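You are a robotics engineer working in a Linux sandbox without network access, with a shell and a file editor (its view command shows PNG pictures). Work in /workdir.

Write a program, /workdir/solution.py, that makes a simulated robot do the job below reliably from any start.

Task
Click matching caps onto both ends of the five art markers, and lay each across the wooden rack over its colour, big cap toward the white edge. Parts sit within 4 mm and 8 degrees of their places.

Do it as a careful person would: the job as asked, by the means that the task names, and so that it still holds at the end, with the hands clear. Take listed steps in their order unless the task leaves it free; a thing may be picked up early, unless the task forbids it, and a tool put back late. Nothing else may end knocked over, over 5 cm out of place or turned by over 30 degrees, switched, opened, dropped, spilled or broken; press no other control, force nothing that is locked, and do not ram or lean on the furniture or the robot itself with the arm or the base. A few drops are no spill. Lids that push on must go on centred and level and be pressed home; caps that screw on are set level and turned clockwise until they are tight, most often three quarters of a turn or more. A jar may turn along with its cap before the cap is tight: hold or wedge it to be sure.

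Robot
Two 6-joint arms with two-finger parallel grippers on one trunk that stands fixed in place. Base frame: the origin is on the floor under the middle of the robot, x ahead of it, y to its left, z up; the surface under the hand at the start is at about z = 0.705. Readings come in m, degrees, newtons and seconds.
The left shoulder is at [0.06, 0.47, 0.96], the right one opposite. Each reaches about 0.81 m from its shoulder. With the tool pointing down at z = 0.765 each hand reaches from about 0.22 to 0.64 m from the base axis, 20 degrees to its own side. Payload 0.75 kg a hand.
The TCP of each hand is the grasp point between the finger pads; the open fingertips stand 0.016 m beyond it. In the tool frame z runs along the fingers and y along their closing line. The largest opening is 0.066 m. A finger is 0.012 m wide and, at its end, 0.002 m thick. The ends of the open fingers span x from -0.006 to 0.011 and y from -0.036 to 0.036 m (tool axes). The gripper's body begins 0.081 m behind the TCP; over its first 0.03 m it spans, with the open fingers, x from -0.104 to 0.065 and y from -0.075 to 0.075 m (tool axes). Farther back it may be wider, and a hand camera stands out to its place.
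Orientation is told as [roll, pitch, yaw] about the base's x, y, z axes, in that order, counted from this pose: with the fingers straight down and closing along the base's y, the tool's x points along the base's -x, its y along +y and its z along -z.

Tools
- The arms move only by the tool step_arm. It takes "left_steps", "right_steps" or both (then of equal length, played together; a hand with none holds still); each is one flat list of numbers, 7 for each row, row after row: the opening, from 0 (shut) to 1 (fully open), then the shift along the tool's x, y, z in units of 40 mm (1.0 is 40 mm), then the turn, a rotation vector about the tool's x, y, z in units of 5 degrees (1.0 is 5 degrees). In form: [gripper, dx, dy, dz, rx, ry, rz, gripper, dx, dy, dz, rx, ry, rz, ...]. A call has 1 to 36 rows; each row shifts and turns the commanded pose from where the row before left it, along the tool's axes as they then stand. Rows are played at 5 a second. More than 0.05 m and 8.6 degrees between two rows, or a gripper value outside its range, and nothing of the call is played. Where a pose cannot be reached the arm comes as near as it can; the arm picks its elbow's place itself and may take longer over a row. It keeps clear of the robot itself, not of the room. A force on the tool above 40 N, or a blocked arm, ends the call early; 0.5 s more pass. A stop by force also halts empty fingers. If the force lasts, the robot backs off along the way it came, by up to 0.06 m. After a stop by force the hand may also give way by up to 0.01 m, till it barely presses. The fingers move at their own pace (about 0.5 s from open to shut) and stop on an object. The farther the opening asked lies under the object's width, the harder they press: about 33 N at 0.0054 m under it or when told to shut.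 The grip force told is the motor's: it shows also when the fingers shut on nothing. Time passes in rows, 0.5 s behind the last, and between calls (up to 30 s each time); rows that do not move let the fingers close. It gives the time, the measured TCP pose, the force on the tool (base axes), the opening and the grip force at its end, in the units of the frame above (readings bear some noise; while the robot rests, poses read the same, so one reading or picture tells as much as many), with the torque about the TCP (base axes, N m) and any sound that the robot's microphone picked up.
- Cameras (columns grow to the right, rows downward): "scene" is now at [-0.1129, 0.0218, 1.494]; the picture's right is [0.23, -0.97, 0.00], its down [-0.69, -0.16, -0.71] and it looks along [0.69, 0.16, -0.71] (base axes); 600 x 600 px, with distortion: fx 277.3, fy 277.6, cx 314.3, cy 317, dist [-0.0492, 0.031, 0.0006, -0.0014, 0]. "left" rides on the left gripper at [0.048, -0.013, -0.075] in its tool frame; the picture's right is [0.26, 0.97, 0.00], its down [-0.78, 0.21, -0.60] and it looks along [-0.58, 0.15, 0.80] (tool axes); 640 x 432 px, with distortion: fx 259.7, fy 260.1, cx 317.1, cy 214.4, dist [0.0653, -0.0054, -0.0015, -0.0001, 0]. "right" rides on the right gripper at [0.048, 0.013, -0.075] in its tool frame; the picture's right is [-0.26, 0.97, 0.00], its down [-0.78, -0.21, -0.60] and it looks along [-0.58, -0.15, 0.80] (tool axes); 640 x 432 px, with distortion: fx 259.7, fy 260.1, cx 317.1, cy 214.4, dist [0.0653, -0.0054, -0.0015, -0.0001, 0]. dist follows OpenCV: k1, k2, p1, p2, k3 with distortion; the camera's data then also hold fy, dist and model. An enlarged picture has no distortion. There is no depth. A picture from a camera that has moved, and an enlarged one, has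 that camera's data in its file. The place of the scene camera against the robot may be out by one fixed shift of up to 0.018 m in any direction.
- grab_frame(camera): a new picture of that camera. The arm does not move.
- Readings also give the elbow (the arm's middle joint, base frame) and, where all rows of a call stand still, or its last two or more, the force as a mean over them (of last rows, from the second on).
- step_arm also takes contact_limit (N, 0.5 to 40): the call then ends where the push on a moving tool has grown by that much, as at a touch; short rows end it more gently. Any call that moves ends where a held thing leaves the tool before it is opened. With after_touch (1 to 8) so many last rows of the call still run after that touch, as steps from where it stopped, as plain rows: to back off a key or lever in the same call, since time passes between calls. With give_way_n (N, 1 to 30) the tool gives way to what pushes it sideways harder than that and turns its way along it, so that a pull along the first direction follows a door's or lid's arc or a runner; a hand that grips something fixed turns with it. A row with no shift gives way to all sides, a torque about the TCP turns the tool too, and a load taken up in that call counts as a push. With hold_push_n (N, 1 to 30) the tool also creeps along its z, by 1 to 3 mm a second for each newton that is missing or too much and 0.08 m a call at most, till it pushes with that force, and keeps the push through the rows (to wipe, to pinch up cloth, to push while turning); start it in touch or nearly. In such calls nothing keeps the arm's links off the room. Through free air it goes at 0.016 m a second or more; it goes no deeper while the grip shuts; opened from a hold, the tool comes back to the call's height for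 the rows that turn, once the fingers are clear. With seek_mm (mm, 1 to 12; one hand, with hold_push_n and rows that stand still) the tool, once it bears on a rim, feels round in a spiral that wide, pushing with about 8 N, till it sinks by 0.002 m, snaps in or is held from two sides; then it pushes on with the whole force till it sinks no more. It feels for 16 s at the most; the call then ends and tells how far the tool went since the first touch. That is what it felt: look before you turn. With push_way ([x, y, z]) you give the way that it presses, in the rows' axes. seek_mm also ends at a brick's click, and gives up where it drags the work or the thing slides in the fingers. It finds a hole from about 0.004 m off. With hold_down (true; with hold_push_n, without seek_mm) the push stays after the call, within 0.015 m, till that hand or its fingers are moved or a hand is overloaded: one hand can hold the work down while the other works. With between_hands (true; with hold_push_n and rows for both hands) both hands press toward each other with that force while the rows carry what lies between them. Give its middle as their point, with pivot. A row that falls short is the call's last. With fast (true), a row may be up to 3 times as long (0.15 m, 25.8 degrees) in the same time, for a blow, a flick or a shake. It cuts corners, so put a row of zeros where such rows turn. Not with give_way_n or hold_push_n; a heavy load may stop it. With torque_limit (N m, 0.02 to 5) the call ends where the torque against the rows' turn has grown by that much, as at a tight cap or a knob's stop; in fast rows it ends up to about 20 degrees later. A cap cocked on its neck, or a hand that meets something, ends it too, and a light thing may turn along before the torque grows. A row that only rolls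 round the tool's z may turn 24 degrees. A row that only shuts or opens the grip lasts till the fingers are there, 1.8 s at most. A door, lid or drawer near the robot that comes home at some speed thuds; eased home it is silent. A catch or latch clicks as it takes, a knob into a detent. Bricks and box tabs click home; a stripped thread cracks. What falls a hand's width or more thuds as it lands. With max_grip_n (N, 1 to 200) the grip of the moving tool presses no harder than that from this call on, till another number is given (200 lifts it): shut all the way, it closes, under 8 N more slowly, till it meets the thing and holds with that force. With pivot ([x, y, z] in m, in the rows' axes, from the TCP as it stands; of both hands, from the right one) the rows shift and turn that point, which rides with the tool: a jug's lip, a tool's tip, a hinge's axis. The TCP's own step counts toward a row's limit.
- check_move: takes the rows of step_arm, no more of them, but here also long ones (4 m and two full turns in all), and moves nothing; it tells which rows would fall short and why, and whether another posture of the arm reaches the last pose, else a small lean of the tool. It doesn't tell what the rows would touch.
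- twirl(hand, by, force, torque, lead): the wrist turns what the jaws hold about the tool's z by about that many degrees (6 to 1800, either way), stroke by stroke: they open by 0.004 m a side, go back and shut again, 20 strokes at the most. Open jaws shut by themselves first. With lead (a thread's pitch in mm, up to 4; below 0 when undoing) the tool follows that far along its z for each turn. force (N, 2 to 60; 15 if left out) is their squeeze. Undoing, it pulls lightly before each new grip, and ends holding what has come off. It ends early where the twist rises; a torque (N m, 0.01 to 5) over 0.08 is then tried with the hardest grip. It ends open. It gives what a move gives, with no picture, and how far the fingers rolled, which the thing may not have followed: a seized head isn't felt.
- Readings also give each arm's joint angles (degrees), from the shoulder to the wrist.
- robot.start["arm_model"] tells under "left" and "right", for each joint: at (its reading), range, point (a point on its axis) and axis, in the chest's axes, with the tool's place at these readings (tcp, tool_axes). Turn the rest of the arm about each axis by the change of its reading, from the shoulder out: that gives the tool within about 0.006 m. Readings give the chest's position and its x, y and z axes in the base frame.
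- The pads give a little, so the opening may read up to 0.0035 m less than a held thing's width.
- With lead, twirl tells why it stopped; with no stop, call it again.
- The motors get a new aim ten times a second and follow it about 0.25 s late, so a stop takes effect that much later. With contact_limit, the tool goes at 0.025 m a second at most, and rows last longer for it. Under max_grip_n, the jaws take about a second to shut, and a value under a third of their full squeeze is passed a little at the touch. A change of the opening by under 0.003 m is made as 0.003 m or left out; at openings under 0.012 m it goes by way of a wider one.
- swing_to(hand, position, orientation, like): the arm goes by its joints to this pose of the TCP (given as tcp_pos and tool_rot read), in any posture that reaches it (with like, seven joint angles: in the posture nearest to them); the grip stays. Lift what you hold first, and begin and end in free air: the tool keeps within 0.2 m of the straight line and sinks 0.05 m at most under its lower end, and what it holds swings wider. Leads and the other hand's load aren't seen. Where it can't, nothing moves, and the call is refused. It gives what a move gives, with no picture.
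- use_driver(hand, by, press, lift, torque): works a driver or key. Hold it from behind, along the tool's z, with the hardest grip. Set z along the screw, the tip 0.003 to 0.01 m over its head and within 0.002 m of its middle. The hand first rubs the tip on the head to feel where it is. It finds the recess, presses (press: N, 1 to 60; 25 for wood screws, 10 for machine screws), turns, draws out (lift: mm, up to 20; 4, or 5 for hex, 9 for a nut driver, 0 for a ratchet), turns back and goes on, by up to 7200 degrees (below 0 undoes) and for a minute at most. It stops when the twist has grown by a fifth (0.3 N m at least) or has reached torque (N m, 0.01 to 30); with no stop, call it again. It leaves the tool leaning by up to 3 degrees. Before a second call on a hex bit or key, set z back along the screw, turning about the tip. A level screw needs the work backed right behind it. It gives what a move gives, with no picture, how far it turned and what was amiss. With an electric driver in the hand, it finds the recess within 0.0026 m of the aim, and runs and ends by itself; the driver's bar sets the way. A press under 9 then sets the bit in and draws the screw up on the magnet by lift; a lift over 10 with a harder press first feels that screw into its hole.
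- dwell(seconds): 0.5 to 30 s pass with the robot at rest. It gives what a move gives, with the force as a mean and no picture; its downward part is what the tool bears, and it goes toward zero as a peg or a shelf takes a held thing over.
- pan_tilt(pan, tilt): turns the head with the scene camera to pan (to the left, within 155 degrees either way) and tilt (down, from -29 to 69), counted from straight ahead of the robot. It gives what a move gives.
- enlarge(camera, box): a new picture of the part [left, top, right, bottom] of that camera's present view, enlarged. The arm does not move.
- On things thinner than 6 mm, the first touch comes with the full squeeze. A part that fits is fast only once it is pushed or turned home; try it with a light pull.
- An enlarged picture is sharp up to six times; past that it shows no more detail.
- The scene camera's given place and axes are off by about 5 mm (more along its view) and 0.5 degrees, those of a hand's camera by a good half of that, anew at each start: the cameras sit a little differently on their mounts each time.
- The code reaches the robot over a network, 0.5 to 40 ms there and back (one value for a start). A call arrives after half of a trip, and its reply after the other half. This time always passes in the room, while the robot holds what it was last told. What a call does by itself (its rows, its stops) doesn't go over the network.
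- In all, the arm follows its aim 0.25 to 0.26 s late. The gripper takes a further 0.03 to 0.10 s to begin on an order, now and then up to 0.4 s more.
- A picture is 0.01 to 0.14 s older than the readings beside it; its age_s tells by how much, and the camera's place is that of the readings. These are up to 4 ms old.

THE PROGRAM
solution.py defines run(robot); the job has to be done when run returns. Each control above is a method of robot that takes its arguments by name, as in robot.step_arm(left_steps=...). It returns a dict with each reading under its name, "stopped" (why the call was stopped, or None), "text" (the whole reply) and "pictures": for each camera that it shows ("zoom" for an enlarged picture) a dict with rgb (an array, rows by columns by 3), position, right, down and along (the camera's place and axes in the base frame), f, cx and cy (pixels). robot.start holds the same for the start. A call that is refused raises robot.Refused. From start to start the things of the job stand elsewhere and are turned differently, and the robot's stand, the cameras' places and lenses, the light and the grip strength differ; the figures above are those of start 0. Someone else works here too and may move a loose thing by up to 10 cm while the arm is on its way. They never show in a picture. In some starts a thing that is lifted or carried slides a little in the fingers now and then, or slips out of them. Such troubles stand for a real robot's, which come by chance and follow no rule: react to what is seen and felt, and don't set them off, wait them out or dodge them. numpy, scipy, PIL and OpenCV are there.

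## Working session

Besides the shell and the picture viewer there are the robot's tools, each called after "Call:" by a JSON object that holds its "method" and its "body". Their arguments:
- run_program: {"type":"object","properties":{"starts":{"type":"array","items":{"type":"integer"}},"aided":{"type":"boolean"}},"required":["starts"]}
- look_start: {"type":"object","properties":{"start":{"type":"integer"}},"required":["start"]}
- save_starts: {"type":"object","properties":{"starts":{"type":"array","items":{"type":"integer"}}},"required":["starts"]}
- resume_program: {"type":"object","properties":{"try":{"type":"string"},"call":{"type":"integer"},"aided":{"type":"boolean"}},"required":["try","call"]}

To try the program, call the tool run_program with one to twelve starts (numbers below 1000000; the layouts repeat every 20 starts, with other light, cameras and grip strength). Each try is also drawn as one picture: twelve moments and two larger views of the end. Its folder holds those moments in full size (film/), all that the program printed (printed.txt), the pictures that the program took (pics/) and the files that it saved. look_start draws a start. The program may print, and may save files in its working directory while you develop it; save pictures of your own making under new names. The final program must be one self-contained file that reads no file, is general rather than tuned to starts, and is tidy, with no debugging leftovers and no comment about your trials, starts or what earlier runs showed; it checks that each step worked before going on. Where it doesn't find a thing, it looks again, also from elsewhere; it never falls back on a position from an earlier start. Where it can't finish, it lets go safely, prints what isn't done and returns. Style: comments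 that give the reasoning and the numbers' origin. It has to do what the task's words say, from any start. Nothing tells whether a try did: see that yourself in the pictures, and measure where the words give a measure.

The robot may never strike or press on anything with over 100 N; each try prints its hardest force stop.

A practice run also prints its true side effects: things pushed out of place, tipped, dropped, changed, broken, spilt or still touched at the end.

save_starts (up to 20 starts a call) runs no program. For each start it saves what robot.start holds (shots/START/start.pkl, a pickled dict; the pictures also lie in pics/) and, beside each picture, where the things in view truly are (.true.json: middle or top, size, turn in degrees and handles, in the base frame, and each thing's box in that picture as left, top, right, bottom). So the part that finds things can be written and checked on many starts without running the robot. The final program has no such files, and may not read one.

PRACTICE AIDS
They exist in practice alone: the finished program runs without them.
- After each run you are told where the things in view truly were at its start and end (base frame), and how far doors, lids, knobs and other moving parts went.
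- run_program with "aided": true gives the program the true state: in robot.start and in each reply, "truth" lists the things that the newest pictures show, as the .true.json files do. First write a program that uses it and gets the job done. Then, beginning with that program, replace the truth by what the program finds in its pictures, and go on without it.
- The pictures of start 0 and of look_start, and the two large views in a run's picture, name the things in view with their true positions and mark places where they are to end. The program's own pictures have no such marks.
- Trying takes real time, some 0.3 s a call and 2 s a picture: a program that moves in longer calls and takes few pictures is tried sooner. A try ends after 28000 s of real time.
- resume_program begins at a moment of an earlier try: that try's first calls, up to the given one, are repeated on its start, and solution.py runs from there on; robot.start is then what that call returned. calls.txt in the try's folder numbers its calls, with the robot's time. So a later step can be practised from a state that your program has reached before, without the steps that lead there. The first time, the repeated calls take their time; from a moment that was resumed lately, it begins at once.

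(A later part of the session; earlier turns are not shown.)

```bash
cd /workdir && sed -n 420,900p sol.py
```

```text
        """The likeliest poses of a thing, by laying its spots over the maps at every place and turn."""
        best, turns = np.full(self.points.shape[:2], -np.inf), np.zeros(self.points.shape[:2])
        for yaw in np.arange(0, 360 if thing.kind == 'rack' else 180, 6) * DEG:
            R = rot(UP * yaw)[:2, :2] * MM / self.CELL
            score = sum(sign * np.roll(self.maps[paint], -np.round(R @ (x, y)).astype(int), (0, 1))
                        for x, y, paint, sign in thing.spots())
            turns[score > best] = yaw
            best = np.maximum(best, score)
        enough = max(0.75 * best.max(), 0.35 * sum(spot[3] > 0 for spot in thing.spots()))
        for _ in range(count):
            cell = np.unravel_index(best.argmax(), best.shape)
            if best[cell] < enough:
                return
            yield shift(*self.points[cell][:2], MAT + REST[thing.kind] * MM) @ turn(z=turns[cell])
            best[norm(self.points - self.points[cell]) < 15 * MM] = -np.inf


# ---------------------------------------------------------------- arms

def hand_points(opening):
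    fingers = [[x, s * (opening / 2 + 2 + 0.37 * up), TIP_Z - up]
               for up in (0, 4, 8, 12, 16, 22, 30, 45) for x in (-2.5 - 0.33 * up, PAD_X, 7.5 + 0.21 * up) for s in (1, -1)]
    return np.vstack([np.array(fingers) * MM, BODY])


def trunk_gap(T):
    """How far the gripper's body is from the robot's own trunk when the tool reads as T."""
    return norm(np.maximum(apply(T, BODY)[:, [0, 2]] - TRUNK, 0)).min()


def grip_for(kind, way, tilt, roll=0.0):
    """Pose in the hand of a thing taken off the mat."""
    r = RADIUS[kind]
    depth = ((r - 0.8 - (r + 2) * abs(np.sin(roll))) / np.cos(roll) - 5 * abs(np.sin(tilt))) / np.cos(tilt)
    return inv(turn(z=(way > 0) * np.pi) @ turn(y=np.pi) @ turn(y=tilt) @ shift(-PAD_X * MM, 0, (depth - TIP_Z) * MM))


def hand_at(place, grip, roll):
    return place @ turn(x=roll) @ inv(grip)


def seat(kind):
    """The end of the barrel that takes this cap, in the marker's frame, with x pointing outward."""
    return turn(z=(kind == 'small') * np.pi) @ shift(HALF['marker'] * MM)


def marker_in(kind, grip):
    """The marker's pose in a hand that holds it by this cap."""
    return grip @ shift(HALF[kind] * MM) @ turn(z=np.pi) @ inv(seat(kind))


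def slot(colour):
    return shift(CENTRED * MM, SLOT[colour] * MM, SEATED * MM)


def face(kind):
    """The closed end of this cap on a marker, in the marker's frame, with x pointing inward."""
    return seat(kind) @ shift(2 * HALF[kind] * MM) @ turn(z=np.pi)


def poke(place, roll):
    """Pose of a shut hand that leans back and pushes with the corner of its fingertips along the x axis of a place."""
    return hand_at(place, shift(7.45 * MM, 0, TIP_Z * MM) @ turn(y=-25 * DEG) @ turn(x=np.pi), roll)


class Arm:
    JOINTS = [0, 1, 3, 4, 5, 6]
    SLACK = np.array([0.1, 0, 0.3, 0.05, 0.15, 0.05]) * DEG
    LEARN = np.array([0.25, 0.6, 0.35, 0.3, 0.3, 0.3])
    EASE = np.array([3, 0.001, 0.7, 1.5, 1.5, 1.5]) * DEG
    STIFFNESS = np.array([155, 265, 227, 80, 200, 60])
    LOCAL = np.r_[[1.5 * MM] * 3, [0.4 * DEG] * 3]

    def __init__(self, side, start):
        model, chest = start['arm_model'][side], np.array(start['chest position'])
        self.side = side
        self.zero = np.array(model['at'])[self.JOINTS] * DEG
        self.range = np.array(model['range'])[self.JOINTS] * DEG
        self.points = np.array(model['point'])[self.JOINTS] + chest
        self.axes = unit(np.array(model['axis'])[self.JOINTS])
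        self.tool = pose(square(np.array(model['tool_axes']).T), np.array(model['tcp']) + chest)
        self.wrist = apply(inv(self.tool), self.points[4])
        self.upper, self.fore = norm(self.points[2] - self.points[1]), norm(self.points[4] - self.points[2])
        self.read(start)
        self.aim, self.opening = self.q.copy(), FULL_OPEN
        self.sag, self.slack, self.heft = np.array([0, -0.1, -0.3, 0, 0, 0]) * DEG, self.SLACK.copy(), 2.7 * DEG
        self.eye = inv(self.tcp) @ View(start['pictures'][side], side).pose
        self.error = np.zeros(21)
        self.cov = np.diag(np.r_[[2 * DEG] * 6, [3 * MM] * 3, [0.5 * DEG] * 3, [8 * MM] * 3, self.LOCAL] ** 2)
        self.seen_at = self.q.copy()
        self.holds, self.grip, self.knows_fingers = None, None, False
        self.outward = 1 if side == 'left' else -1

    def read(self, reply):
        R = Rotation.from_euler('xyz', reply[self.side + '_tool_rot'], degrees=True).as_matrix() @ np.diag([-1, 1, -1])
        self.tcp = pose(R, reply[self.side + '_tcp_pos'])
        self.q = self.polish(self.tcp, np.array(reply[self.side + '_joint angles'])[self.JOINTS] * DEG)
        self.width = reply[self.side + '_gripper_width'] / MM

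    def chain(self, q):
        T, axes, points = np.eye(4), [], []
        for axis, point, angle in zip(self.axes, self.points, q - self.zero):
            axes.append(T[:3, :3] @ axis)
            points.append(apply(T, point))
            R = rot(axis * angle)
            T = T @ pose(R, point - R @ point)
        T, axes = T @ self.tool, np.array(axes)
        return T, np.vstack([np.cross(axes, T[:3, 3] - np.array(points)).T, axes.T])

    def polish(self, T, q):
        for _ in range(4):
            now, J = self.chain(q)
            miss = np.r_[T[:3, 3] - now[:3, 3], rotvec(T[:3, :3] @ now[:3, :3].T)]
            q = q + np.linalg.solve(J.T @ J + 1e-6 * np.eye(6), J.T @ miss)
        return q

    def model(self, q, error):
        return shift(*error[12:15]) @ self.chain(q + error[:6])[0] @ twist(error[6:12] + error[15:])

    def nearness(self, q):
        return np.exp(-np.sum(((q - self.seen_at) / (np.array([20, 20, 20, 60, 60, 90]) * DEG)) ** 2))

    def hand(self, q=None):
        q = self.q if q is None else q
        return self.model(q, np.r_[self.error[:15], self.error[15:] * self.nearness(q)])

    def solve(self, H, exact=True):
        """Joint angles that put the hand at H, or None."""
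        T = shift(*-self.error[12:15]) @ H @ inv(twist(self.error[6:12]))
        w = apply(T, self.wrist) - self.points[1]
        d, a, b = norm(w), self.upper, self.fore
        if not 0.1 < d < a + b - 2 * MM:
            return None
        slope = np.arctan2(np.hypot(*w[:2]), w[2])
        upper = slope - np.arccos((a * a + d * d - b * b) / (2 * a * d))
        fore = slope + np.arccos((b * b + d * d - a * a) / (2 * b * d))
        shoulder = upper - 11.3 * DEG
        q = np.array([np.arctan2(w[1], w[0]) * np.sign(self.axes[0, 2]), shoulder, fore - shoulder, 0, 0, 0])
        straight, J = self.chain(q)
        roll, pitch, spin = J[3:, 3:].T
        B = np.c_[roll, pitch, np.cross(roll, pitch)]
        q[3:] = Rotation.from_matrix(B.T @ T[:3, :3] @ straight[:3, :3].T @ B).as_euler('XYX') * [1, 1, np.sign(roll @ spin)]
        if exact:
            q = self.polish(T, q)
            T = T @ inv(twist(self.error[15:] * self.nearness(q - self.error[:6])))
            q = self.polish(T, q)
        q = q - self.error[:6]
        return q if self.room(q) > 0 else None

    def room(self, q):
        return np.minimum(q - self.range[:, 0], self.range[:, 1] - q).min()

    def reach(self, q):
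        """Level distance of the wrist from the shoulder."""
        return norm((apply(self.chain(q)[0], self.wrist) - self.points[1])[:2])

    def lead(self, q, way=np.zeros(6)):
        """How far the command must lie from the joints to move each one this way (-1 or 1; 0 holds it)."""
        lead = self.sag + self.slack * way
        lead[1] = np.interp(way[1], (-1, 1), (-self.heft * (0.2 + 1.6 * self.reach(q)), self.sag[1]))
        return lead

    def adapt(self, short, way):
        """Learn the friction from how far a move fell short."""
        if np.abs(short).max() > 3 * DEG:
            return
        step = self.LEARN * np.clip(short, -DEG, DEG)
        self.heft = np.clip(self.heft + step[1] * min(way[1], 0), 2 * DEG, 4 * DEG)
        step[1] = np.clip(self.sag[1] + step[1] * max(way[1], 0), -1.5 * DEG, 0.8 * DEG) - self.sag[1]
        self.sag += step
        self.slack = np.clip(self.slack + step * way / 2, self.SLACK / 2, self.SLACK * 1.4)

    def outline(self):
        """Points on the hand and on what it holds, in the tool frame."""
        load = [apply(self.grip, self.holds.axis(2))] if self.holds else []
        return np.vstack([hand_points(self.opening)] + load)

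    def lowest(self):
        return apply(self.hand(), self.outline())[:, 2].min()

    def raised(self, height):
        """Joint angles that lift the hand by the shoulder alone, which is always possible."""
        return self.q + np.eye(6)[1] * height / min(self.chain(self.q)[1][2, 1], -0.2)

    def rows(self, aim, speed):
        """How many rows the way to an aim takes."""
        way = norm(self.chain(aim)[0][:3, 3] - self.chain(self.aim)[0][:3, 3])
        swing = np.abs(self.aim - aim).sum() / (4 * DEG if self.holds and self.holds.slack else 8 * DEG)
        return int(max(way / speed, swing)) + 1

    def path(self, aim, count):
        """Poses to command on the way to an aim."""
        share = np.linspace(0, 1, count + 1)
        path = np.array([self.chain(self.aim + (aim - self.aim) * s)[0] for s in share])

        def straight(values):
            return np.linspace(values[0], values[-1], count + 1)
        path[:, :3, 3] = straight(path[:, :3, 3])
        if self.holds and self.holds.slack:
            axis = path[:, :3, :3] @ self.grip[:3, 0]
            rise = np.arcsin(axis[:, 2])
            level = Rotation.from_rotvec(unit(np.cross(axis, UP)) * (straight(rise) - rise)[:, None])
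            path[:, :3, :3] = level.as_matrix() @ path[:, :3, :3]
        lowest = (path[:, 2, :3] @ self.outline().T).min(1)
        path[:, 2, 3] += np.maximum(straight(lowest) - lowest, 0)
        gaps = np.minimum([trunk_gap(T) for T in path], TRUNK_GAP)
        path[:, :3, 3] += np.outer(np.maximum(straight(gaps) - gaps, 0), [1, 0, 1])
        return list(path[1:])

    def sees(self, H, points):
        """Whether the wrist camera has these points in view when the hand is at H."""
        X = apply(inv(H @ self.eye), points)
        return (np.abs(X[:, :2]) < X[:, 2:] * [1.1, 0.72]).all()

    def loosen(self, play):
        self.cov[15:18, 15:18] += np.eye(3) * play ** 2

    def doubt(self):
        """Covariance of the hand's true pose about the modelled one."""
        keep = np.r_[np.ones(15), np.full(6, self.nearness(self.q))]
        self.error = self.error * keep
        self.cov = self.cov * np.outer(keep, keep) + np.diag(np.r_[np.zeros(15), (1.05 - keep[15:] ** 2) * self.LOCAL ** 2])
        self.seen_at = self.q.copy()
        H = self.hand()
        J = jacobian(lambda e: between(H, self.model(self.q, e)), self.error)
        return J, J @ self.cov @ J.T

    def learn(self, J, before, offset, after):
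        seen = self.hand() @ twist(offset)
        gain = self.cov @ J.T @ np.linalg.inv(before)
        self.cov = self.cov - gain @ (before - after) @ gain.T
        for _ in range(3):
            self.error = self.error + gain @ between(self.hand(), seen)


class Job:
    def __init__(self, robot):
        self.robot, self.reply, self.plain = robot, robot.start, robot.start['pictures']
        self.left, self.right = self.arms = [Arm(side, robot.start) for side in SIDES]
        self.rack = Thing('rack', None)
        self.markers = [Thing('marker', colour) for colour in HUE]
        self.caps = {(kind, colour): Thing(kind, colour) for kind in END for colour in HUE}
        self.head, self.mat, self.snaps, self.gap = None, None, 0, np.inf

    def loose(self):
        """All that is neither in a hand nor on a marker."""
        caps = [self.caps[kind, marker.colour] for marker in self.markers for kind in END if kind not in marker.has]
        return [thing for thing in [self.rack] + self.markers + caps if all(thing is not arm.holds for arm in self.arms)]

    def lying(self):
        return [thing for thing in self.loose() if thing.seen]

    def to_squeeze(self, marker):
        return len(marker.has) == 2 and marker.slack and marker.squeezed < 3

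    def other(self, arm):
        return self.right if arm is self.left else self.left

    def misfit(self, marker):
        """How far a marker lies from its place on the rack, in parts of what is accepted."""
        if not (self.rack.seen and marker in self.lying() and len(marker.has) == 2):
            return np.inf
        off = between(self.rack.pose @ slot(marker.colour), marker.pose) / UNITS
        return np.abs(off[[0, 1, 5]] / [min(1.6 + 0.4 * marker.shelved, 2.8), 4, 4]).max()

    # ------------------------------------------------------------ moving

    def call(self, control, **arguments):
        self.reply = getattr(self.robot, control)(**arguments)
        for arm in self.arms:
            arm.read(self.reply)
        self.snaps += str(self.reply.get('heard')).count('snap')
        trace('call', self, control)
        return self.reply

    def drive(self, *legs, speed=FAST, rest=0):
        """Play legs, each {arm: joint angles to command}, the last at this speed (m a row). Then rest some rows."""
        paths = {arm: [arm.chain(arm.aim)[0]] for arm in legs[-1]}
        for leg in legs:
            count = max(arm.rows(aim, speed if leg is legs[-1] else FAST) for arm, aim in leg.items())
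            for arm, aim in leg.items():
                paths[arm] += arm.path(aim, count)
                arm.aim = aim.copy()
        rest += 3 * (count > 8)
        rows = {arm: np.array([np.r_[arm.opening / FULL_OPEN, between(A, B) / np.repeat([40 * MM, 5 * DEG], 3)]
                               for A, B in zip(path + path[-1:] * rest, path[1:] + path[-1:] * rest)]) for arm, path in paths.items()}
        for i in range(0, max(map(len, rows.values())), 36):
            reply = self.call('step_arm', **{arm.side + '_steps': r[i:i + 36].ravel().tolist() for arm, r in rows.items()})
            stop = reply['stopped'] or '; '.join(key for key in reply if 'out of reach' in key)
            if stop:
                for arm in paths:
                    arm.aim = arm.q + arm.lead(arm.q) * (not reply['stopped'])
                break
        for arm in self.arms:
            if arm.holds and arm.width < 8:
                lost, arm.holds = arm.holds, None
                lost.play = ADRIFT
                raise Trouble(f'the {lost} is not in the hand')
        if stop:
            raise Trouble(stop)

    def swing(self, arm, q):
        """An absolute move, after which the robot's aim is known for certain."""
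        T = arm.chain(q)[0]
        angles = Rotation.from_matrix(T[:3, :3] @ DOWN[:3, :3]).as_euler('xyz', degrees=True)
        self.call('swing_to', hand=arm.side, position=T[:3, 3].tolist(), orientation=angles.tolist(),
                  like=np.insert(q / DEG, 2, 0).tolist())
        arm.aim = q

    def anchor(self, arm):
        """Long relative moves let the robot's aim drift from ours: an absolute move makes the two agree again."""
        with suppress(self.robot.Refused):
            self.swing(arm, arm.aim)

    def go(self, goals, **options):
        """goals: {arm: joint angles to arrive at}."""
        if any(q is None for q in goals.values()):
            raise Trouble('out of reach')
        way = {arm: np.clip((q - arm.q) / (0.12 * DEG), -1, 1) for arm, q in goals.items()}
        self.drive({arm: arm.q + arm.lead(arm.q, way[arm]) for arm in goals},
                   {arm: q + arm.lead(q, way[arm]) for arm, q in goals.items()}, **options)
        for arm, q in goals.items():
            arm.adapt(q - arm.q, way[arm])
            if norm(between(arm.tcp, arm.chain(q)[0]) / UNITS / np.repeat([35, 20], 3)) > 1:
                arm.aim = arm.q + arm.lead(arm.q)
                raise Trouble(f'the {arm.side} hand has not arrived')

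    def move(self, hands, **options):
        self.go({arm: arm.solve(H) for arm, H in hands.items()}, **options)

    def travel(self, hands):
        """A long move, which begins by lifting whatever hangs low."""
        low = {arm: arm.raised(CLEAR + 0.015 - arm.lowest()) for arm in hands if arm.lowest() < CLEAR}
        if low:
            self.go(low)
        self.move(hands, rest=1)
        for arm in hands:
            self.anchor(arm)

    def relax(self):
        self.drive({arm: arm.q + arm.lead(arm.q) for arm in self.arms}, speed=8 * MM, rest=1)

    def correct(self, arms, miss):
        """One small step of the arms that takes the weighted miss(joint angles) toward zero."""
        q = np.concatenate([arm.q for arm in arms])
        ease, step = np.tile(Arm.EASE, len(arms)), np.zeros(len(q))
        J = jacobian(lambda x: miss(*x.reshape(-1, 6)), q)
        for _ in range(2):
            step -= np.linalg.solve(J.T @ J + np.diag(ease ** -2), J.T @ miss(*(q + step).reshape(-1, 6)))
        self.go(dict(zip(arms, (q + step).reshape(-1, 6))), speed=4 * MM, rest=1)

    def settle(self, arm, H, tolerance, tries=6):
        scale = np.r_[0.2 * MM * np.array(tolerance), [0.6 * DEG] * 3]
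        for k in range(tries):
            miss = between(H, arm.hand())
            if norm(miss[:3] / MM / tolerance) < 1 and norm(miss[3:]) < 1.5 * DEG:
                break
            q = arm.solve(H)
            if q is None or abs(q[1] - arm.q[1]) > 0.6 * DEG:
                self.go({arm: q}, speed=8 * MM, rest=1)
            else:
                self.correct([arm], lambda q: between(H, arm.hand(q)) / scale)
        trace('settle', arm, k, between(H, arm.hand()))
        if norm(between(H, arm.hand())[:3] / MM / np.add(tolerance, 3)) > 1:
            raise Trouble(f'the {arm.side} hand does not get to its place')

    def jaws(self, arm, opening):
        arm.opening = opening
        self.drive({arm: arm.aim}, rest=2)

    def withdraw(self, arm):
        """Draw the fingers back between their own line and straight up, in steps, so that a late joint drags nothing."""
        H = arm.hand()
        for way in (5, 12, 25, 60):
            q = arm.solve(shift(*unit(UP - 3 * H[:3, 2]) * way * MM) @ H)
            self.go({arm: arm.raised(way / 2 * MM) if q is None else q}, speed=max(5, way / 3) * MM, rest=1)

    def let_go(self, arm):
        arm.holds = None
        self.jaws(arm, RELEASE)
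        self.withdraw(arm)

    def aside(self, arm):
        """Where a hand is out of the other's way and out of the head's view: with a load, still over the mat."""
        if not arm.holds:
            return shift(0.3, 0.5 * arm.outward, 0.95) @ DOWN
        H = arm.hand()
        spot = shift(np.clip(H[0, 3], 0.33, 0.42), 0.24 * arm.outward, max(CLEAR + 0.02 + H[2, 3] - arm.lowest(), 0.8))
        return min((spot @ turn(z=yaw * DEG) @ pose(H[:3, :3]) for yaw in range(-90, 91, 15)),
                   key=lambda H: self.strain(arm, H) + self.winding(arm, H))

    def make_room(self, *arms):
        far = {arm: H for arm in arms for H in [self.aside(arm)] if norm(H[:3, 3] - arm.hand()[:3, 3]) > 0.04}
        if far:
            self.travel(far)

    # ------------------------------------------------------------ looking

    def picture(self, camera, middle=None, size=None):
        """A plain picture, or an enlarged square about a direction (both as tangents of the view angle)."""
        if middle is None:
            reply = self.robot.grab_frame(camera=camera)
        else:
            plain = self.plain[camera]
            size = round(size * plain['f'])
            corner = np.multiply(middle, plain['f']) + [plain['cx'], plain['cy']] - size / 2
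            left, top = np.clip(corner, 0, np.array(plain['rgb'].shape[1::-1]) - size).astype(int).tolist()
            reply = self.robot.enlarge(camera=camera, box=[left, top, left + size, top + size])
        picture, = reply['pictures'].values()
        trace('picture', self, camera, picture, reply)
        return picture

    def wrist_view(self, arm):
        view = View(self.picture(arm.side), arm.side)
        if not arm.knows_fingers and not arm.holds:
            fit = Fit([(view, lambda eye: finger_edges(arm.width), None)], lambda x: [inv(arm.eye) @ twist(x)],
                      [4 * MM] * 3 + [0.15 * DEG] * 3, [16, 8, 4, 2])
            trace('fingers', arm.side, fit.hits, fit.tried, fit.x / UNITS)
            if fit.hits[0] > 0.6 * fit.tried[0]:
                arm.eye, arm.knows_fingers = inv(twist(fit.x)) @ arm.eye, True
        return view

    def close_up(self, point):
        X = apply(inv(self.head), point)
        return View(self.picture('scene', X[:2] / X[2], 0.36), 'scene')

    def overview(self):
        """Three enlarged pictures of the table, joined into one."""
        f, centre, joined = 1250, np.array([850, 250]), np.zeros((600, 1700, 3), np.uint8)
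        for across in (-0.44, 0.44, 0):
            tile = self.picture('scene', (across, 0.04), 0.48)
            scale = f / tile['f']
            cv2.warpAffine(tile['rgb'], np.c_[scale * np.eye(2), centre - scale * np.array([tile['cx'], tile['cy']])],
                           joined.shape[1::-1], joined, cv2.INTER_CUBIC, cv2.BORDER_TRANSPARENT)
        return View({**tile, 'rgb': joined, 'f': f, 'cx': centre[0], 'cy': centre[1]}, 'scene')

    def first_look(self):
        """Find the parts, and by them correct the head camera's pose and mark out the mat."""
        for pan, tilt in ((0, 53), (8, 50), (-8, 56)):
            self.call('pan_tilt', pan=pan, tilt=tilt)
            view = self.overview()
            self.head = view.pose
            plan = Plan(view, self.head)
            for thing in self.loose():
                self.locate(thing, view, plan)
            if len(self.lying()) > 8:
                self.level(view)
                parts = np.vstack([apply(thing.pose, thing.axis(2)) for thing in self.lying() if thing is not self.rack])
                self.mat = parts.min(0), parts.max(0)
                return
        raise Trouble('the markers and caps cannot be made out')

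    def survey(self):
        self.make_room(*self.arms)
        view = self.overview()
        plan = Plan(view, self.head)
        for thing in self.loose():
            if thing.kind == 'marker' and thing.colour in self.rack.has:
                thing.pose = self.rack.pose @ slot(thing.colour)
            self.locate(thing, view, plan)
            gone = {kind for kind in thing.slack if thing.seen and not thing.wears(kind, view, self.head)}
            thing.has, thing.slack = thing.has - gone, thing.slack - gone
        if self.rack.seen:
            self.rack.has = {marker.colour for marker in self.markers if self.misfit(marker) < 4}

    def locate(self, thing, view, plan):
        """Confirm a thing where it was, or else search the whole table for it."""
        eye, found = self.camera(view.camera), []
        others = [other for other in self.lying() if other is not thing and (thing.kind in END or other.kind == thing.kind)]

        def rated(at, reaches, bonus=0):
            share, at = thing.match(view, eye, at, reaches, TIPPED if thing is self.rack else thing.play)
            taken = any(other.distance(at[None, :3, 3]) < MM for other in others if other.colour in (None, thing.colour))
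            missed = view.camera == 'scene' and thing.missed is not None and norm(at[:3, 3] - thing.missed) < 4 * MM
            return share + bonus - 0.25 * (taken or missed), at
        if thing.pose is not None:
            found.append(rated(thing.pose, (8, 4, 3), 0.05))
        if not found or found[0][0] < GOOD[thing.kind]:
            flips = (0, np.pi) if thing.kind == 'marker' else (0,)
            found += [rated(at @ turn(z=flip), (10, 5, 3)) for at in plan.guesses(thing) for flip in flips]
        share, at = max(found, key=first, default=(0, None))
```

```bash
cd /workdir && sed -n 900,1220p sol.py
```

```text
        share, at = max(found, key=first, default=(0, None))
        thing.seen = share > ENOUGH[thing.kind]
        trace('locate', self, thing, [f[0] for f in found], at)
        if thing.seen:
            if thing is self.rack and at[2, 2] > np.cos(2.5 * DEG):
                flat = shift(*at[:2, 3], MAT + REST['rack'] * MM) @ turn(z=np.arctan2(at[1, 0], at[0, 0]))
                at = thing.match(view, eye, flat, (4, 3), ON_MAT)[1]
            if thing.pose is not None and norm(between(thing.pose, at) / [8, 8, 20, 90, 20, 20] / UNITS) > 1:
                thing.mouth_seen, thing.play = False, thing.play if thing is self.rack else ADRIFT
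            thing.pose, thing.missed = at, None

    def search(self, thing):
        """Look for what the head doesn't see with the cameras of the empty hands."""
        for arm in self.arms:
            for x, y in ((0.22, 0.25), (0.4, 0.3), (0.4, 0.12), (0.25, 0.05), (0.4, -0.05)):
                H = shift(x, y * arm.outward, 0.84) @ DOWN
                if not (thing.seen or arm.holds) and self.strain(arm, H) < 5:
                    arm.opening = FULL_OPEN
                    self.travel({arm: H})
                    view = self.wrist_view(arm)
                    self.observe([view], [arm])
                    self.locate(thing, view, Plan(view, self.camera(arm.side)))
            self.make_room(arm)
        if not thing.seen:
            self.empty_hands()
            raise Trouble(f'the {thing} is nowhere to be seen')

    def level(self, view):
        """Correct the head camera's height and lean by the known sizes of what lies on the level mat."""
        things = self.lying()
        shapes, owners = zip(*[(shape, i) for i, thing in enumerate(things) for shape in thing.shapes(view)])

        def poses(x):
            head = pose(rot([x[0], x[1], 0]) @ self.head[:3, :3], self.head[:3, 3] + UP * x[2])
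            return head, [thing.pose @ twist(d) for thing, d in zip(things, x[3:].reshape(-1, 6))]

        def place(x):
            head, at = poses(x)
            return [inv(head) @ at[i] for i in owners]
        play = [np.maximum(ON_MAT, 5 * SEARCH)] * len(things)
        fit = Fit(shapes, place, np.r_[0.5 * DEG, 0.5 * DEG, 12 * MM, np.ravel(play)], (5, 3, 3))
        trace('level', fit.x[:3] / [DEG, DEG, MM], np.sqrt(np.diag(fit.cov))[:3] / [DEG, DEG, MM], np.round(fit.hits / fit.tried, 2))
        self.head, at = poses(fit.x)
        for thing, T in zip(things, at):
            thing.pose = T

    def camera(self, name):
        if name == 'scene':
            return self.head
        arm = self.arms[SIDES.index(name)]
        return arm.hand() @ arm.eye

    def rough_offset(self, arm, view, cov):
        """Of many possible errors of the hand, the one that lays most coloured spots on their colour."""
        errors = np.random.default_rng(0).multivariate_normal(np.zeros(6), cov, 4000)
        score = -0.05 * np.sum(errors @ np.linalg.inv(cov) * errors, 1)
        for colour in HUE:
            spots = [apply(thing.pose, np.array([x, y, 0]) * MM)
                     for thing in self.lying() for x, y, paint, sign in thing.spots() if paint == colour and sign > 0]
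            X = apply(inv(arm.hand()), np.reshape(spots, (-1, 3)))
            X = X[(apply(inv(arm.eye), X)[:, 2] > 0.05) & (norm(X) < 0.3)]
            if len(X):
                X = apply(inv(arm.eye), X - errors[:, None, :3] - np.cross(errors[:, None, 3:], X))
                uv = view.pixel(X)
                glow = cv2.GaussianBlur(np.clip(view.colour(colour) / 0.4, 0, 1), (0, 0), 5)
                score += np.sum(sample(glow, uv) * view.inside(uv), 1)
        return errors[score.argmax()]

    def find_grip(self, arm, view):
        """Things slide in the fingers: try the grip from several starts, and change to one that fits clearly better."""
        def attempt(slide, pitch):
            grip = nudged(arm.grip, [slide * MM, 0, 0, pitch * DEG, 0])
            fit = Fit(arm.holds.shapes(view), lambda x: [inv(arm.eye) @ nudged(grip, x)], IN_HAND, (10, 5, 3))
            return fit.hits[0], nudged(grip, fit.x)
        hits, grip = max((attempt(*start) for start in product((-14, -7, 0, 7, 14), (-12, 0, 12))), key=first)
        if hits > 1.15 * attempt(0, 0)[0] + 5:
            trace('slid', str(arm.holds), hits, attempt(0, 0)[0], between(arm.grip, grip) / UNITS)
            arm.grip = grip

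    def observe(self, views, arms, lying=True):
        """Fit hands, what they hold and what lies about to pictures of one moment."""
        for arm, view in zip(arms, views):
            if arm.holds:
                self.find_grip(arm, view)
        doubts = {arm: arm.doubt() for arm in arms}
        hands = {arm: arm.hand() for arm in arms}
        holder = {arm.holds: arm for arm in arms if arm.holds}
        shapes, owners = [], []
        for view in views:
            for thing in self.lying() * lying + list(holder):
                at = hands[holder[thing]] @ holder[thing].grip if thing in holder else thing.pose
                X = apply(inv(self.camera(view.camera)) @ at, thing.axis())
                if view.inside(view.pixel(X[X[:, 2] > 0.03])).any() and (view.camera == 'scene' or norm(X).min() < 0.35):
                    for shape in thing.shapes(view):
                        shapes.append(shape)
                        owners.append(thing)
        if not shapes:
            return {}, {}
        blocks = {arm: doubts[arm][1] for arm in arms}
        for thing in owners:
            blocks[thing] = np.diag((IN_HAND if thing in holder else thing.play) ** 2)
        ends = np.cumsum([len(b) for b in blocks.values()])
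        part = {key: slice(end - len(b), end) for (key, b), end in zip(blocks.items(), ends)}

        def poses(x):
            at = {arm: hands[arm] @ twist(x[part[arm]]) for arm in arms}
            for thing in dict.fromkeys(owners):
                d = x[part[thing]]
                at[thing] = at[holder[thing]] @ nudged(holder[thing].grip, d) if thing in holder else thing.pose @ twist(d)
            return at

        def place(x):
            at = poses(x)
            eyes = {'scene': inv(self.head), **{arm.side: inv(at[arm] @ arm.eye) for arm in arms}}
            return [eyes[shape[0].camera] @ at[thing] for shape, thing in zip(shapes, owners)]
        guess, reaches = np.zeros(ends[-1]), (12, 8, 5, 3)
        if len(views) == 1 and np.trace(blocks[arms[0]][:3, :3]) > (6 * MM) ** 2:
            guess[:6] = self.rough_offset(arms[0], views[0], blocks[arms[0]])
            reaches = (16,) + reaches
        fit = Fit(shapes, place, block_diag(*blocks.values()), reaches, guess)
        for arm in arms:
            arm.learn(*doubts[arm], fit.x[part[arm]], fit.cov[part[arm], part[arm]])
            if arm.holds in part:
                arm.grip = nudged(arm.grip, fit.x[part[arm.holds]])
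        trace('observe', fit, part, shapes, owners)
        own = {thing: np.array([owner is thing for owner in owners]) for thing in owners}
        return poses(fit.x), {thing: fit.hits[k].sum() / max(fit.tried[k].sum(), 30) for thing, k in own.items()}

    def sight(self, arm, thing):
        """Where a lying thing is, by the wrist camera."""
        view = self.wrist_view(arm)
        at, share = self.observe([view], [arm])
        eye = self.camera(arm.side)
        if thing.play is ADRIFT:
            ray = thing.pose[:3, 3] - self.head[:3, 3]
            heights = MAT + (REST[thing.kind] + np.array([-9, 0, 8, 16])) * MM - thing.pose[2, 3]
            share[thing], at[thing] = max((thing.match(view, eye, shift(*ray * h / ray[2]) @ thing.pose, (12, 8, 5, 3), ADRIFT)
                                           for h in heights), key=first)
            if share[thing] > CLOSE[thing.kind]:
                thing.pose = at[thing]
        trace('sight', str(thing), round(share.get(thing, 0), 2), thing in at and between(thing.pose, at[thing]) / UNITS)
        for cap in self.caps.values():
            if share.get(cap, 0) > 0.6 and cap is not arm.holds and not cap.mouth_seen:
                cap.find_mouth(view, inv(eye) @ at[cap])
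        if share.get(thing, 0) < CLOSE[thing.kind]:
            thing.missed = thing.pose[:3, 3]
            raise Trouble(f'the {thing} is not where it was')
        return at[thing]

    # ------------------------------------------------------------ planning

    def strain(self, arm, H, opening=None, target=None):
        """How awkward a hand pose is: about 1 is fine, over 10 isn't to be tried."""
        q = arm.solve(H, exact=False)
        if q is None or q[2] < 27 * DEG or arm.room(q) < 2.5 * DEG:
            return np.inf
        strain = (max(46 - q[2] / DEG, 0) ** 2 / 100 + max(15 - arm.room(q) / DEG, 0) ** 2 / 50
                  + max((TRUNK_GAP - trunk_gap(arm.chain(q)[0])) / MM, 0) ** 2 / 25)
        if opening is not None:
            points = apply(H, hand_points(opening))
            near = [thing.distance(points) for thing in self.lying()
                    if thing is not target and norm(thing.pose[:3, 3] - H[:3, 3]) < 0.25]
            gap = min(near + [points[-len(BODY):, 2].min() - MAT - 15 * MM]) / MM
            strain += max(4 - gap, 0) ** 2 / 4
        return strain

    def winding(self, arm, H):
        """A small cost for the turning of the joints on the way to a pose."""
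        q = arm.solve(H, exact=False)
        return 0 if q is None else np.sum(((q - arm.q) / (90 * DEG)) ** 2)

    def grasps(self, arm, thing):
        """Ways to take a lying thing, as (strain, grip, roll). A finished marker may also be taken by a cap."""
        parts = [thing.kind] + (list(END) if len(thing.has - thing.slack) == 2 else [])
        found = []
        for part, way, tilt in product(parts, (1, -1) if thing.kind == 'marker' else (1,), np.arange(-35, 36, 5) * DEG):
            options = []
            for roll in np.arange(-30, 31, 5) * DEG:
                grip = grip_for(part, way, tilt, roll)
                grip = grip if part == thing.kind else marker_in(part, grip)
                strain = self.strain(arm, hand_at(thing.pose, grip, roll), 2 * RADIUS[part] + 10, thing)
                options.append((strain + (tilt / (25 * DEG)) ** 2 + (roll / (13 * DEG)) ** 2 + (part != thing.kind), grip, roll))
            found.append(min(options, key=first))
        return sorted(found, key=first)

    def berth(self, arm, place, grip, target=None):
        """The easiest roll for laying a held thing at a place, as (strain, roll)."""
        return min((self.strain(arm, hand_at(place, grip, roll), RELEASE, target) + (roll / (15 * DEG)) ** 2, roll)
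                   for roll in np.arange(-30, 31, 5) * DEG)

    def effort(self, arm, H):
        """Strain of a pose for pushing: a straight elbow's friction would read as a great force and stop the arm."""
        q = arm.solve(H, exact=False)
        return np.inf if q is None else self.strain(arm, H) + max(75 - q[2] / DEG, 0) ** 2 / 150

    def pokes(self, place):
        """The easiest way for both hands to push on the ends of a marker at a place: (strain, {arm: (cap, roll)})."""
        options = []
        for kinds in (('big', 'small'), ('small', 'big')):
            best = [min((self.effort(arm, poke(place @ face(kind), roll)) + (roll / (25 * DEG)) ** 2, roll)
                        for roll in np.arange(-30, 31, 10) * DEG) for arm, kind in zip(self.arms, kinds)]
            options.append((sum(map(first, best)), {arm: (kind, b[1]) for arm, kind, b in zip(self.arms, kinds, best)}))
        strain, plan = min(options, key=first)
        return strain + (place[1, 0] / 0.4) ** 2, plan

    # ------------------------------------------------------------ handling

    def peek(self, arm, thing):
        """Look at a thing and its neighbours from beyond one end; at a cap, until it is clear which end is open."""
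        def strain(H):
            return self.strain(arm, H) + 10 * (1 + H[2, 2])
        stations = [min((hand_at(thing.pose, grip_for(thing.kind, way, tilt * DEG), roll * DEG) @ shift(z=-0.1)
                         for roll in range(-40, 41, 10)), key=strain) for way in (1, -1) for tilt in (-20, -35)]
        arm.opening = FULL_OPEN
        for H in sorted(stations, key=strain):
            if strain(H) < np.inf:
                self.travel({arm: H})
                self.sight(arm, thing)
                if thing.mouth_seen or thing.kind == 'marker':
                    return
        raise Trouble(f'the {thing} cannot be seen well enough')

    def pick(self, arm, thing, grip, roll):
        arm.opening = 2 * RADIUS[thing.kind] + 10
        above = hand_at(thing.pose, grip, roll) @ shift(z=-0.035)
        self.travel({arm: shift(z=0.02) @ above @ shift(z=-0.02)})
        self.move({arm: above}, rest=1)
        H = hand_at(self.sight(arm, thing), grip, roll)
        self.move({arm: H @ shift(z=-8 * MM)}, speed=10 * MM)
        self.settle(arm, H, (1.5, 2, 0.8))
        arm.holds, arm.grip = thing, grip
        if thing.kind == 'marker':
            self.rack.has.discard(thing.colour)
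        self.jaws(arm, 0)
        self.move({arm: shift(z=0.015) @ H}, speed=6 * MM, rest=1)
        self.move({arm: shift(z=0.07) @ H}, speed=15 * MM, rest=1)
        self.observe([self.wrist_view(arm)], [arm])

    def hover(self, arm, place, roll):
        self.make_room(self.other(arm))
        self.travel({arm: hand_at(shift(z=0.065) @ place, arm.grip, roll)})

    def put(self, arm, place, roll, drop):
        """Let a thing go from just above its place, so that the hand doesn't press on what is below."""
        self.move({arm: hand_at(shift(z=(drop + 10) * MM) @ place, arm.grip, roll)}, speed=12 * MM, rest=1)
        self.settle(arm, hand_at(shift(z=(drop + 4) * MM) @ place, arm.grip, roll), (1.5, 1.5, 3))
        self.settle(arm, hand_at(shift(z=drop * MM) @ place, arm.grip, roll), (1, 1.5, 1.5), 4)
        arm.holds.pose, arm.holds.play, arm.holds.missed = place, ON_MAT, None
        self.let_go(arm)

    def lay_down(self, arm):
        """Lay what a hand holds on a free spot of the mat that suits whoever needs it next."""
        thing, (low, high), options = arm.holds, self.mat, []
        taker = self.right if thing.kind in END else self.left if len(thing.has) < 2 else self.other(arm)
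        to_squeeze = self.to_squeeze(thing)
        around = [other for other in self.loose() if other.pose is not None]
        for x, y, yaw in product(np.linspace(low[0], high[0], 9), np.linspace(low[1], high[1], 31), range(0, 360, 30)):
            place = shift(x, y, MAT + REST[thing.kind] * MM) @ turn(z=yaw * DEG)
            points = apply(place, thing.axis(2))
            if np.maximum(low - points, points - high)[:, :2].max() > 10 * MM:
                continue
            points = apply(place, thing.axis(15) * (1.35 if to_squeeze else 1))
            gap = min(other.distance(points) for other in around)
            if gap > 14 * MM:
                now = self.strain(arm, hand_at(place, arm.grip, 0)) / 4
                later = self.pokes(place)[0] if to_squeeze else self.strain(taker, hand_at(place, grip_for(thing.kind, 1, 0), 0)) / 4
                options.append((min(now, 5) + min(later, HARD) + max(35 - gap / MM, 0) ** 2 / 100
                                + norm(place[:3, 3] - arm.hand()[:3, 3]), place))
        strain, roll, place = min(((rank + strain, roll, place) for rank, place in sorted(options, key=first)[:30]
                                   for strain, roll in [self.berth(arm, place, arm.grip)]), key=first, default=(np.inf, 0, 0))
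        trace('lay_down', str(thing), len(options), strain, roll / DEG, strain < np.inf and (place[:3, 3], place[:2, 0]))
        if strain == np.inf:
            raise Trouble(f'there is no room to lay the {thing} down')
        self.hover(arm, place, roll)
        self.move({arm: hand_at(shift(z=0.035) @ place, arm.grip, roll)}, rest=1)
        self.observe([self.wrist_view(arm)], [arm])
        self.put(arm, place, roll, 1)
        self.make_room(arm)

    def empty_hands(self):
        for arm in self.arms:
            if arm.holds:
                self.lay_down(arm)

    def shelve(self, arm):
        marker = arm.holds
        place = self.rack.pose @ slot(marker.colour)
        strain, roll = self.berth(arm, place, arm.grip)
        trace('shelve', arm.side, strain, roll / DEG)
        if strain > HARD:
            self.lay_down(arm)
            raise Trouble(f'the {marker} cannot be put on the rack with this grasp')
        self.hover(arm, place, roll)
        low = hand_at(shift(z=0.035) @ place, arm.grip, roll)
        patch = apply(place, np.array([[-PATCH_X, 0, -SEATED], [PATCH_X, 0, -SEATED]]) * MM)
        station = min([low] + [shift(z=0.025) @ low @ turn(y=lean * DEG) for lean in (15, 30, 45)],
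                      key=lambda H: self.strain(arm, H) / 4 + 20 * (not arm.sees(H, patch)) + norm(between(low, H)[3:]))
        self.move({arm: station}, rest=1)
        place = self.sight(arm, self.rack) @ slot(marker.colour)
        if station is not low:
            self.move({arm: hand_at(shift(z=0.035) @ place, arm.grip, roll)}, speed=15 * MM, rest=1)
            self.observe([self.wrist_view(arm)], [arm])
        self.rack.has.add(marker.colour)
        marker.shelved += 1
        self.put(arm, place, roll, 3)

    # ------------------------------------------------------------ capping

    def offset(self, left=None, right=None):
        """The cap's mouth against the marker's end: gap to home, two shifts and two tilts."""
        kind = self.right.holds.kind
        end = self.left.hand(left) @ self.left.grip @ seat(kind)
        mouth = inv(end) @ self.right.hand(right) @ self.right.grip @ shift(HALF[kind] * MM)
        return np.r_[mouth[:3, 3], -mouth[1:3, 0]]

    def advance(self, gap, stray=1.8):
        """Bring the cap onto the marker's axis at this gap (mm); tell whether it got there."""
        scale = np.array([0.3 * MM, 0.1 * MM, 0.1 * MM, 0.2 * DEG, 0.2 * DEG])
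        for _ in range(4):
            self.correct(self.arms, lambda left, right: (self.offset(left, right) - [gap * MM, 0, 0, 0, 0]) / scale)
            off = self.offset() / MM
```

```bash
cd /workdir && sed -n 1220,1510p sol.py
```

```text
            off = self.offset() / MM
            self.gap = off[0]
            trace('advance', gap, off[:3], self.offset()[3:] / DEG)
            if abs(off[0] - gap) < 2.5 and norm(off[1:3]) < stray:
                return True
        return off[0] - gap < 4

    def watch(self, afresh=False):
        """Measure cap against marker in three pictures. After a long move, what lies about first gives each hand's lean."""
        end = self.left.hand() @ self.left.grip @ seat(self.right.holds.kind)
        views = [self.wrist_view(arm) for arm in self.arms] + [self.close_up(end[:3, 3])]
        if afresh:
            self.observe(views, self.arms)
            trace('stage', self.offset()[:3] / MM, self.offset()[3:] / DEG)
        for arm in self.arms:
            arm.loosen((2.5 if afresh else 1) * MM)
        self.observe(views, self.arms, lying=False)
        self.gap = self.offset()[0] / MM
        trace('watch', self.offset()[:3] / MM, self.offset()[3:] / DEG)

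    def meet(self):
        """Bring marker and cap into line in the air, the hands rolled apart, where both arms can push well."""
        kind, options = self.right.holds.kind, []
        for x, y, yaw in product((0.39, 0.36, 0.33, 0.3), (0, -0.04, 0.04), range(-30, 31, 10)):
            end = shift(x, y, 0.8) @ turn(z=yaw * DEG)
            cap = end @ turn(x=45 * DEG) @ shift((NIB[kind] + 25 + HALF[kind]) * MM) @ turn(z=np.pi)
            hands = {self.left: end @ turn(x=-48 * DEG) @ inv(seat(kind)) @ inv(self.left.grip), self.right: cap @ inv(self.right.grip)}
            cost = sum(self.effort(arm, H) for arm, H in hands.items()) + ((x - 0.39) / 0.08) ** 2 + (y / 0.06) ** 2 + (yaw / 12) ** 2
            options.append((cost, hands, x, y, yaw))
        cost, hands, *spot = min(options, key=first)
        trace('meet', round(cost, 1), spot)
        self.travel({arm: shift(0, 0.07 * arm.outward, 0.02) @ H for arm, H in hands.items()})
        self.move(hands, speed=12 * MM, rest=1)
        for arm, H in hands.items():
            self.settle(arm, H, (4, 4, 4))
        if not any(marker.has for marker in self.markers):
            self.watch(afresh=True)
        self.advance(NIB[kind] + 15, 4)

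    def slide_on(self):
        kind = self.right.holds.kind
        self.advance(NIB[kind] + 7)
        self.watch(afresh=True)
        self.advance(NIB[kind] + 4, 1.2)
        for gaps in (np.linspace(NIB[kind] + 1, NIB[kind] - 5, 3), np.linspace(NIB[kind] - 6, GUIDE[kind], 5)):
            if not all(self.advance(gap) for gap in gaps):
                return False
            self.watch()
        return True

    def draw_off(self):
        for gap in np.linspace(self.offset()[0] / MM, NIB[self.right.holds.kind] + 7, 4)[1:]:
            self.advance(gap, 4)

    def push(self, arm, point, force):
        """The change of an arm's aim that makes it push with this force at this point, by the joints' springs."""
        return arm.chain(arm.q)[1].T @ np.r_[force, np.cross(point - arm.hand()[:3, 3], force)] / arm.STIFFNESS

    def press(self):
        """Push cap and marker together, ever harder, until they click or slide. Tell whether the cap is at its seat."""
        end, seated = self.left.hand() @ self.left.grip @ seat(self.right.holds.kind), None
        for force, more in zip(FORCES, np.diff(FORCES, prepend=0)):
            self.drive({arm: arm.aim + self.push(arm, end[:3, 3], end[:3, 0] * more * arm.outward) for arm in self.arms},
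                       speed=3 * MM, rest=1)
            self.gap = self.offset()[0] / MM
            trace('press', force, self.offset()[:3] / MM, self.offset()[3:] / DEG, self.reply['left_contact_force'], self.reply['right_contact_force'])
            if seated is None and force >= 12:
                seated = self.gap
            if self.snaps or (seated is not None and (seated > 4 or self.gap < seated - 3.5)):
                break
        self.relax()
        return self.snaps or seated < 4

    def regrip(self, grip):
        """Take the seated cap anew: that frees it of side loads, so all the fingers' friction goes into the push."""
        self.watch()
        self.jaws(self.right, RELEASE)
        self.right.grip = grip
        self.advance(0.5, 1)
        self.jaws(self.right, 0)

    def click(self):
        """Put the cap in the right hand on the marker in the left. Both hands then hold the marker."""
        left, right = self.arms
        marker, cap, grip = left.holds, right.holds, right.grip
        self.meet()
        self.snaps, fresh = 0, False
        for _ in range(5):
            try:
                if not ((self.gap < GUIDE[cap.kind] + 3 or self.slide_on()) and self.press()):
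                    self.draw_off()
                elif not (self.snaps or fresh):
                    self.regrip(grip)
                    fresh = True
                else:
                    break
            except Trouble as trouble:
                print(trouble)
                if self.snaps or not (left.holds and right.holds):
                    break
                self.gap = self.offset()[0] / MM
        trace('clicked', str(cap), self.snaps, fresh, round(self.gap, 1))
        if self.snaps or (left.holds and self.gap < (NIB[cap.kind] if right.holds else GUIDE[cap.kind])):
            marker.has.add(cap.kind)
            if not self.snaps:
                marker.slack.add(cap.kind)
            if right.holds:
                right.holds, right.grip = marker, marker_in(cap.kind, right.grip)
            return
        if left.holds and right.holds:
            cap.mouth_seen = False
            self.recover()
            self.empty_hands()
        raise Trouble(f'the {cap} has not gone on')

    def squeeze(self, marker):
        """Click home caps that are too stiff for the fingers' friction: both hands push on the ends of the lying marker."""
        strain, plan = self.pokes(marker.pose)
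        trace('squeeze', str(marker), strain, [(kind, round(roll / DEG)) for kind, roll in plan.values()])
        if strain > HARD / 2 and marker.rounds % 2:
            arm = min(self.arms, key=lambda arm: self.grasps(arm, marker)[0][0])
            self.fetch(arm, marker)
            return self.lay_down(arm)
        ends = {}
        for arm, (kind, roll) in plan.items():
            arm.opening = 0
            self.travel({arm: poke(shift(z=0.06) @ marker.pose @ face(kind) @ shift(-0.025), roll)})
            self.move({arm: poke(shift(z=0.025) @ marker.pose @ face(kind) @ shift(-0.02), roll)}, rest=1)
            ends[arm] = self.sight(arm, marker) @ face(kind)
        for gap, tolerance in ((15, (3, 2, 1.5)), (5, (2, 1, 1)), (0, (2, 1, 1))):
            for arm, (_, roll) in plan.items():
                self.settle(arm, poke(ends[arm] @ shift(-gap * MM), roll), tolerance)
        self.snaps, marker.squeezed = 0, marker.squeezed + 1
        try:
            for more in np.diff(FORCES, prepend=0):
                aims = {}
                for arm, end in ends.items():
                    tip = (arm.hand() @ inv(poke(np.eye(4), 0)))[:3, 3]
                    stray = apply(inv(end), tip)[1:] / MM
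                    trace('poke', arm.side, more, apply(inv(end), tip) / MM, self.reply[arm.side + '_contact_force'])
                    if norm(stray) > 8:
                        raise Trouble(f'the {marker} gives way sideways')
                    aims[arm] = arm.aim + self.push(arm, tip, end[:3, :3] @ np.r_[more, -0.5 * stray])
                self.drive(aims, speed=3 * MM, rest=1)
                if self.snaps >= len(marker.slack):
                    break
        finally:
            marker.slack = set(list(marker.slack)[self.snaps:])
            self.relax()
        for arm in self.arms:
            self.withdraw(arm)

    # ------------------------------------------------------------ the job

    def fetch(self, arm, thing, later=lambda grip: 0):
        """Pick a thing up with the grasp that is easiest now and later."""
        self.make_room(self.other(arm))
        if not arm.knows_fingers or thing.play is ADRIFT or (thing.kind in END and not thing.mouth_seen):
            self.peek(arm, thing)
        strain, grip, roll = min(((now + min(later(grip), HARD), grip, roll) for now, grip, roll in self.grasps(arm, thing)), key=first)
        trace('plan', str(thing), arm.side, round(strain, 1), 'tilt', round(np.arcsin(grip[2, 0]) / DEG), 'way', round(grip[0, 0]), 'roll', round(roll / DEG))
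        if strain == np.inf:
            raise Trouble(f'the {thing} is out of reach')
        self.pick(arm, thing, grip, roll)

    def relay(self, arm, thing):
        """Where the other arm reaches a thing much better, let it bring the thing over. Tell whether it did."""
        helper, strain = self.other(arm), self.grasps(arm, thing)[0][0]
        if strain < 12 or strain < self.grasps(helper, thing)[0][0] + 8:
            return False
        self.empty_hands()
        self.fetch(helper, thing)
        self.lay_down(helper)
        return True

    def finish(self, marker):
        """Take one marker from whatever state it is in to the rack."""
        left, right = self.arms
        caps = [self.caps[kind, marker.colour] for kind in END if kind not in marker.has]
        for thing in [self.rack, marker] + caps:
            if thing in self.loose() and not thing.seen:
                self.search(thing)
        for arm, needs in ((left, [marker]), (right, caps or [marker])):
            if arm.holds and arm.holds not in needs:
                return self.lay_down(arm)
            if caps and any(self.relay(arm, thing) for thing in needs if thing is not arm.holds):
                return
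        if self.to_squeeze(marker):
            return self.empty_hands() if left.holds or right.holds else self.squeeze(marker)
        place = self.rack.pose @ slot(marker.colour)

        def by_barrel(arm, grip):
            return self.berth(arm, place, grip, marker)[0]

        def by_cap(cap, grip):
            return HANDOVER + by_barrel(right, marker_in(cap.kind, grip))
        if not (caps or left.holds or right.holds):
            arm = min(self.arms, key=lambda arm: min(now + min(by_barrel(arm, grip), HARD) for now, grip, _ in self.grasps(arm, marker)))
            self.fetch(arm, marker, lambda grip: by_barrel(arm, grip))
        if caps and not right.holds:
            for cap in caps:
                if not cap.mouth_seen:
                    self.make_room(left)
                    self.peek(right, cap)
        ease = {cap: np.inf if cap is right.holds else min(now + by_cap(cap, grip) for now, grip, _ in self.grasps(right, cap))
                for cap in caps}
        caps.sort(key=lambda cap: (cap is not right.holds, -ease[cap]))
        if caps and not left.holds:
            self.fetch(left, marker, lambda grip: min(by_barrel(left, grip), ease[caps[-1]]))
        for cap in caps:
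            stay = by_barrel(left, left.grip) if cap is caps[-1] else 0
            if not right.holds:
                self.fetch(right, cap, lambda grip: min(stay, by_cap(cap, grip)) if stay > HANDOVER else 0)
            self.click()
            if not (left.holds and right.holds):
                raise Trouble(f'one hand has lost the {marker}')
            self.let_go(left if stay > HANDOVER + by_barrel(right, right.grip) and not marker.slack else right)
        if self.to_squeeze(marker):
            return self.lay_down(left)
        self.shelve(left if left.holds else right)

    def recover(self):
        """Bring both hands up into free air, and make the robot's aim known again by an absolute move."""
        if self.left.holds and self.left.holds is self.right.holds:
            self.let_go(self.right)
        for arm in self.arms:
            if not arm.holds and arm.lowest() < 0.82:
                self.jaws(arm, RELEASE)
                self.withdraw(arm)
        self.make_room(*self.arms)
        for arm in self.arms:
            arm.aim = arm.q + arm.lead(arm.q)
            self.anchor(arm)

    def todo(self):
        return [marker for marker in self.markers if self.misfit(marker) > 1]

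    def begin(self):
        for arm in self.arms:
            self.swing(arm, arm.solve(self.aside(arm)))
        self.first_look()

    def work(self):
        shaken = False
        for _ in range(6 * ROUNDS):
            try:
                if shaken:
                    self.recover()
                shaken = False
                self.survey()
                trace('checkpoint', self)
                todo = [marker for marker in self.todo() if marker.rounds < ROUNDS]
                if todo:
                    marker = max(todo, key=self.urgency)
                    marker.rounds += 1
                    self.finish(marker)
                elif self.left.holds or self.right.holds:
                    self.empty_hands()
                else:
                    return
            except (Trouble, self.robot.Refused) as trouble:
                print(f'{trouble}: looking again')
                shaken = True

    def report(self):
        for marker in self.markers:
            faults = [f'its {kind} cap is not on' for kind in END if kind not in marker.has]
            faults += [f'its {kind} cap was not heard to click' for kind in marker.slack]
            faults += ['it is not in its place on the rack'] * (marker in self.todo())
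            print(f'{marker}: ' + ('not done: ' + ', '.join(faults) if faults else 'done'))

    def urgency(self, marker):
        """What is in hand comes first, then the far slots, so that the arm never leans over a marker that is done."""
        held = any(arm.holds and arm.holds.colour == marker.colour for arm in self.arms)
        return held, -(marker.rounds // 5), norm((self.rack.pose @ slot(marker.colour))[:3, 3] - self.left.points[1]) if self.rack.seen else 0


def run(robot):
    job = Job(robot)
    try:
        job.begin()
        job.work()
    except (Trouble, robot.Refused) as trouble:
        print(trouble)
    job.report()
```

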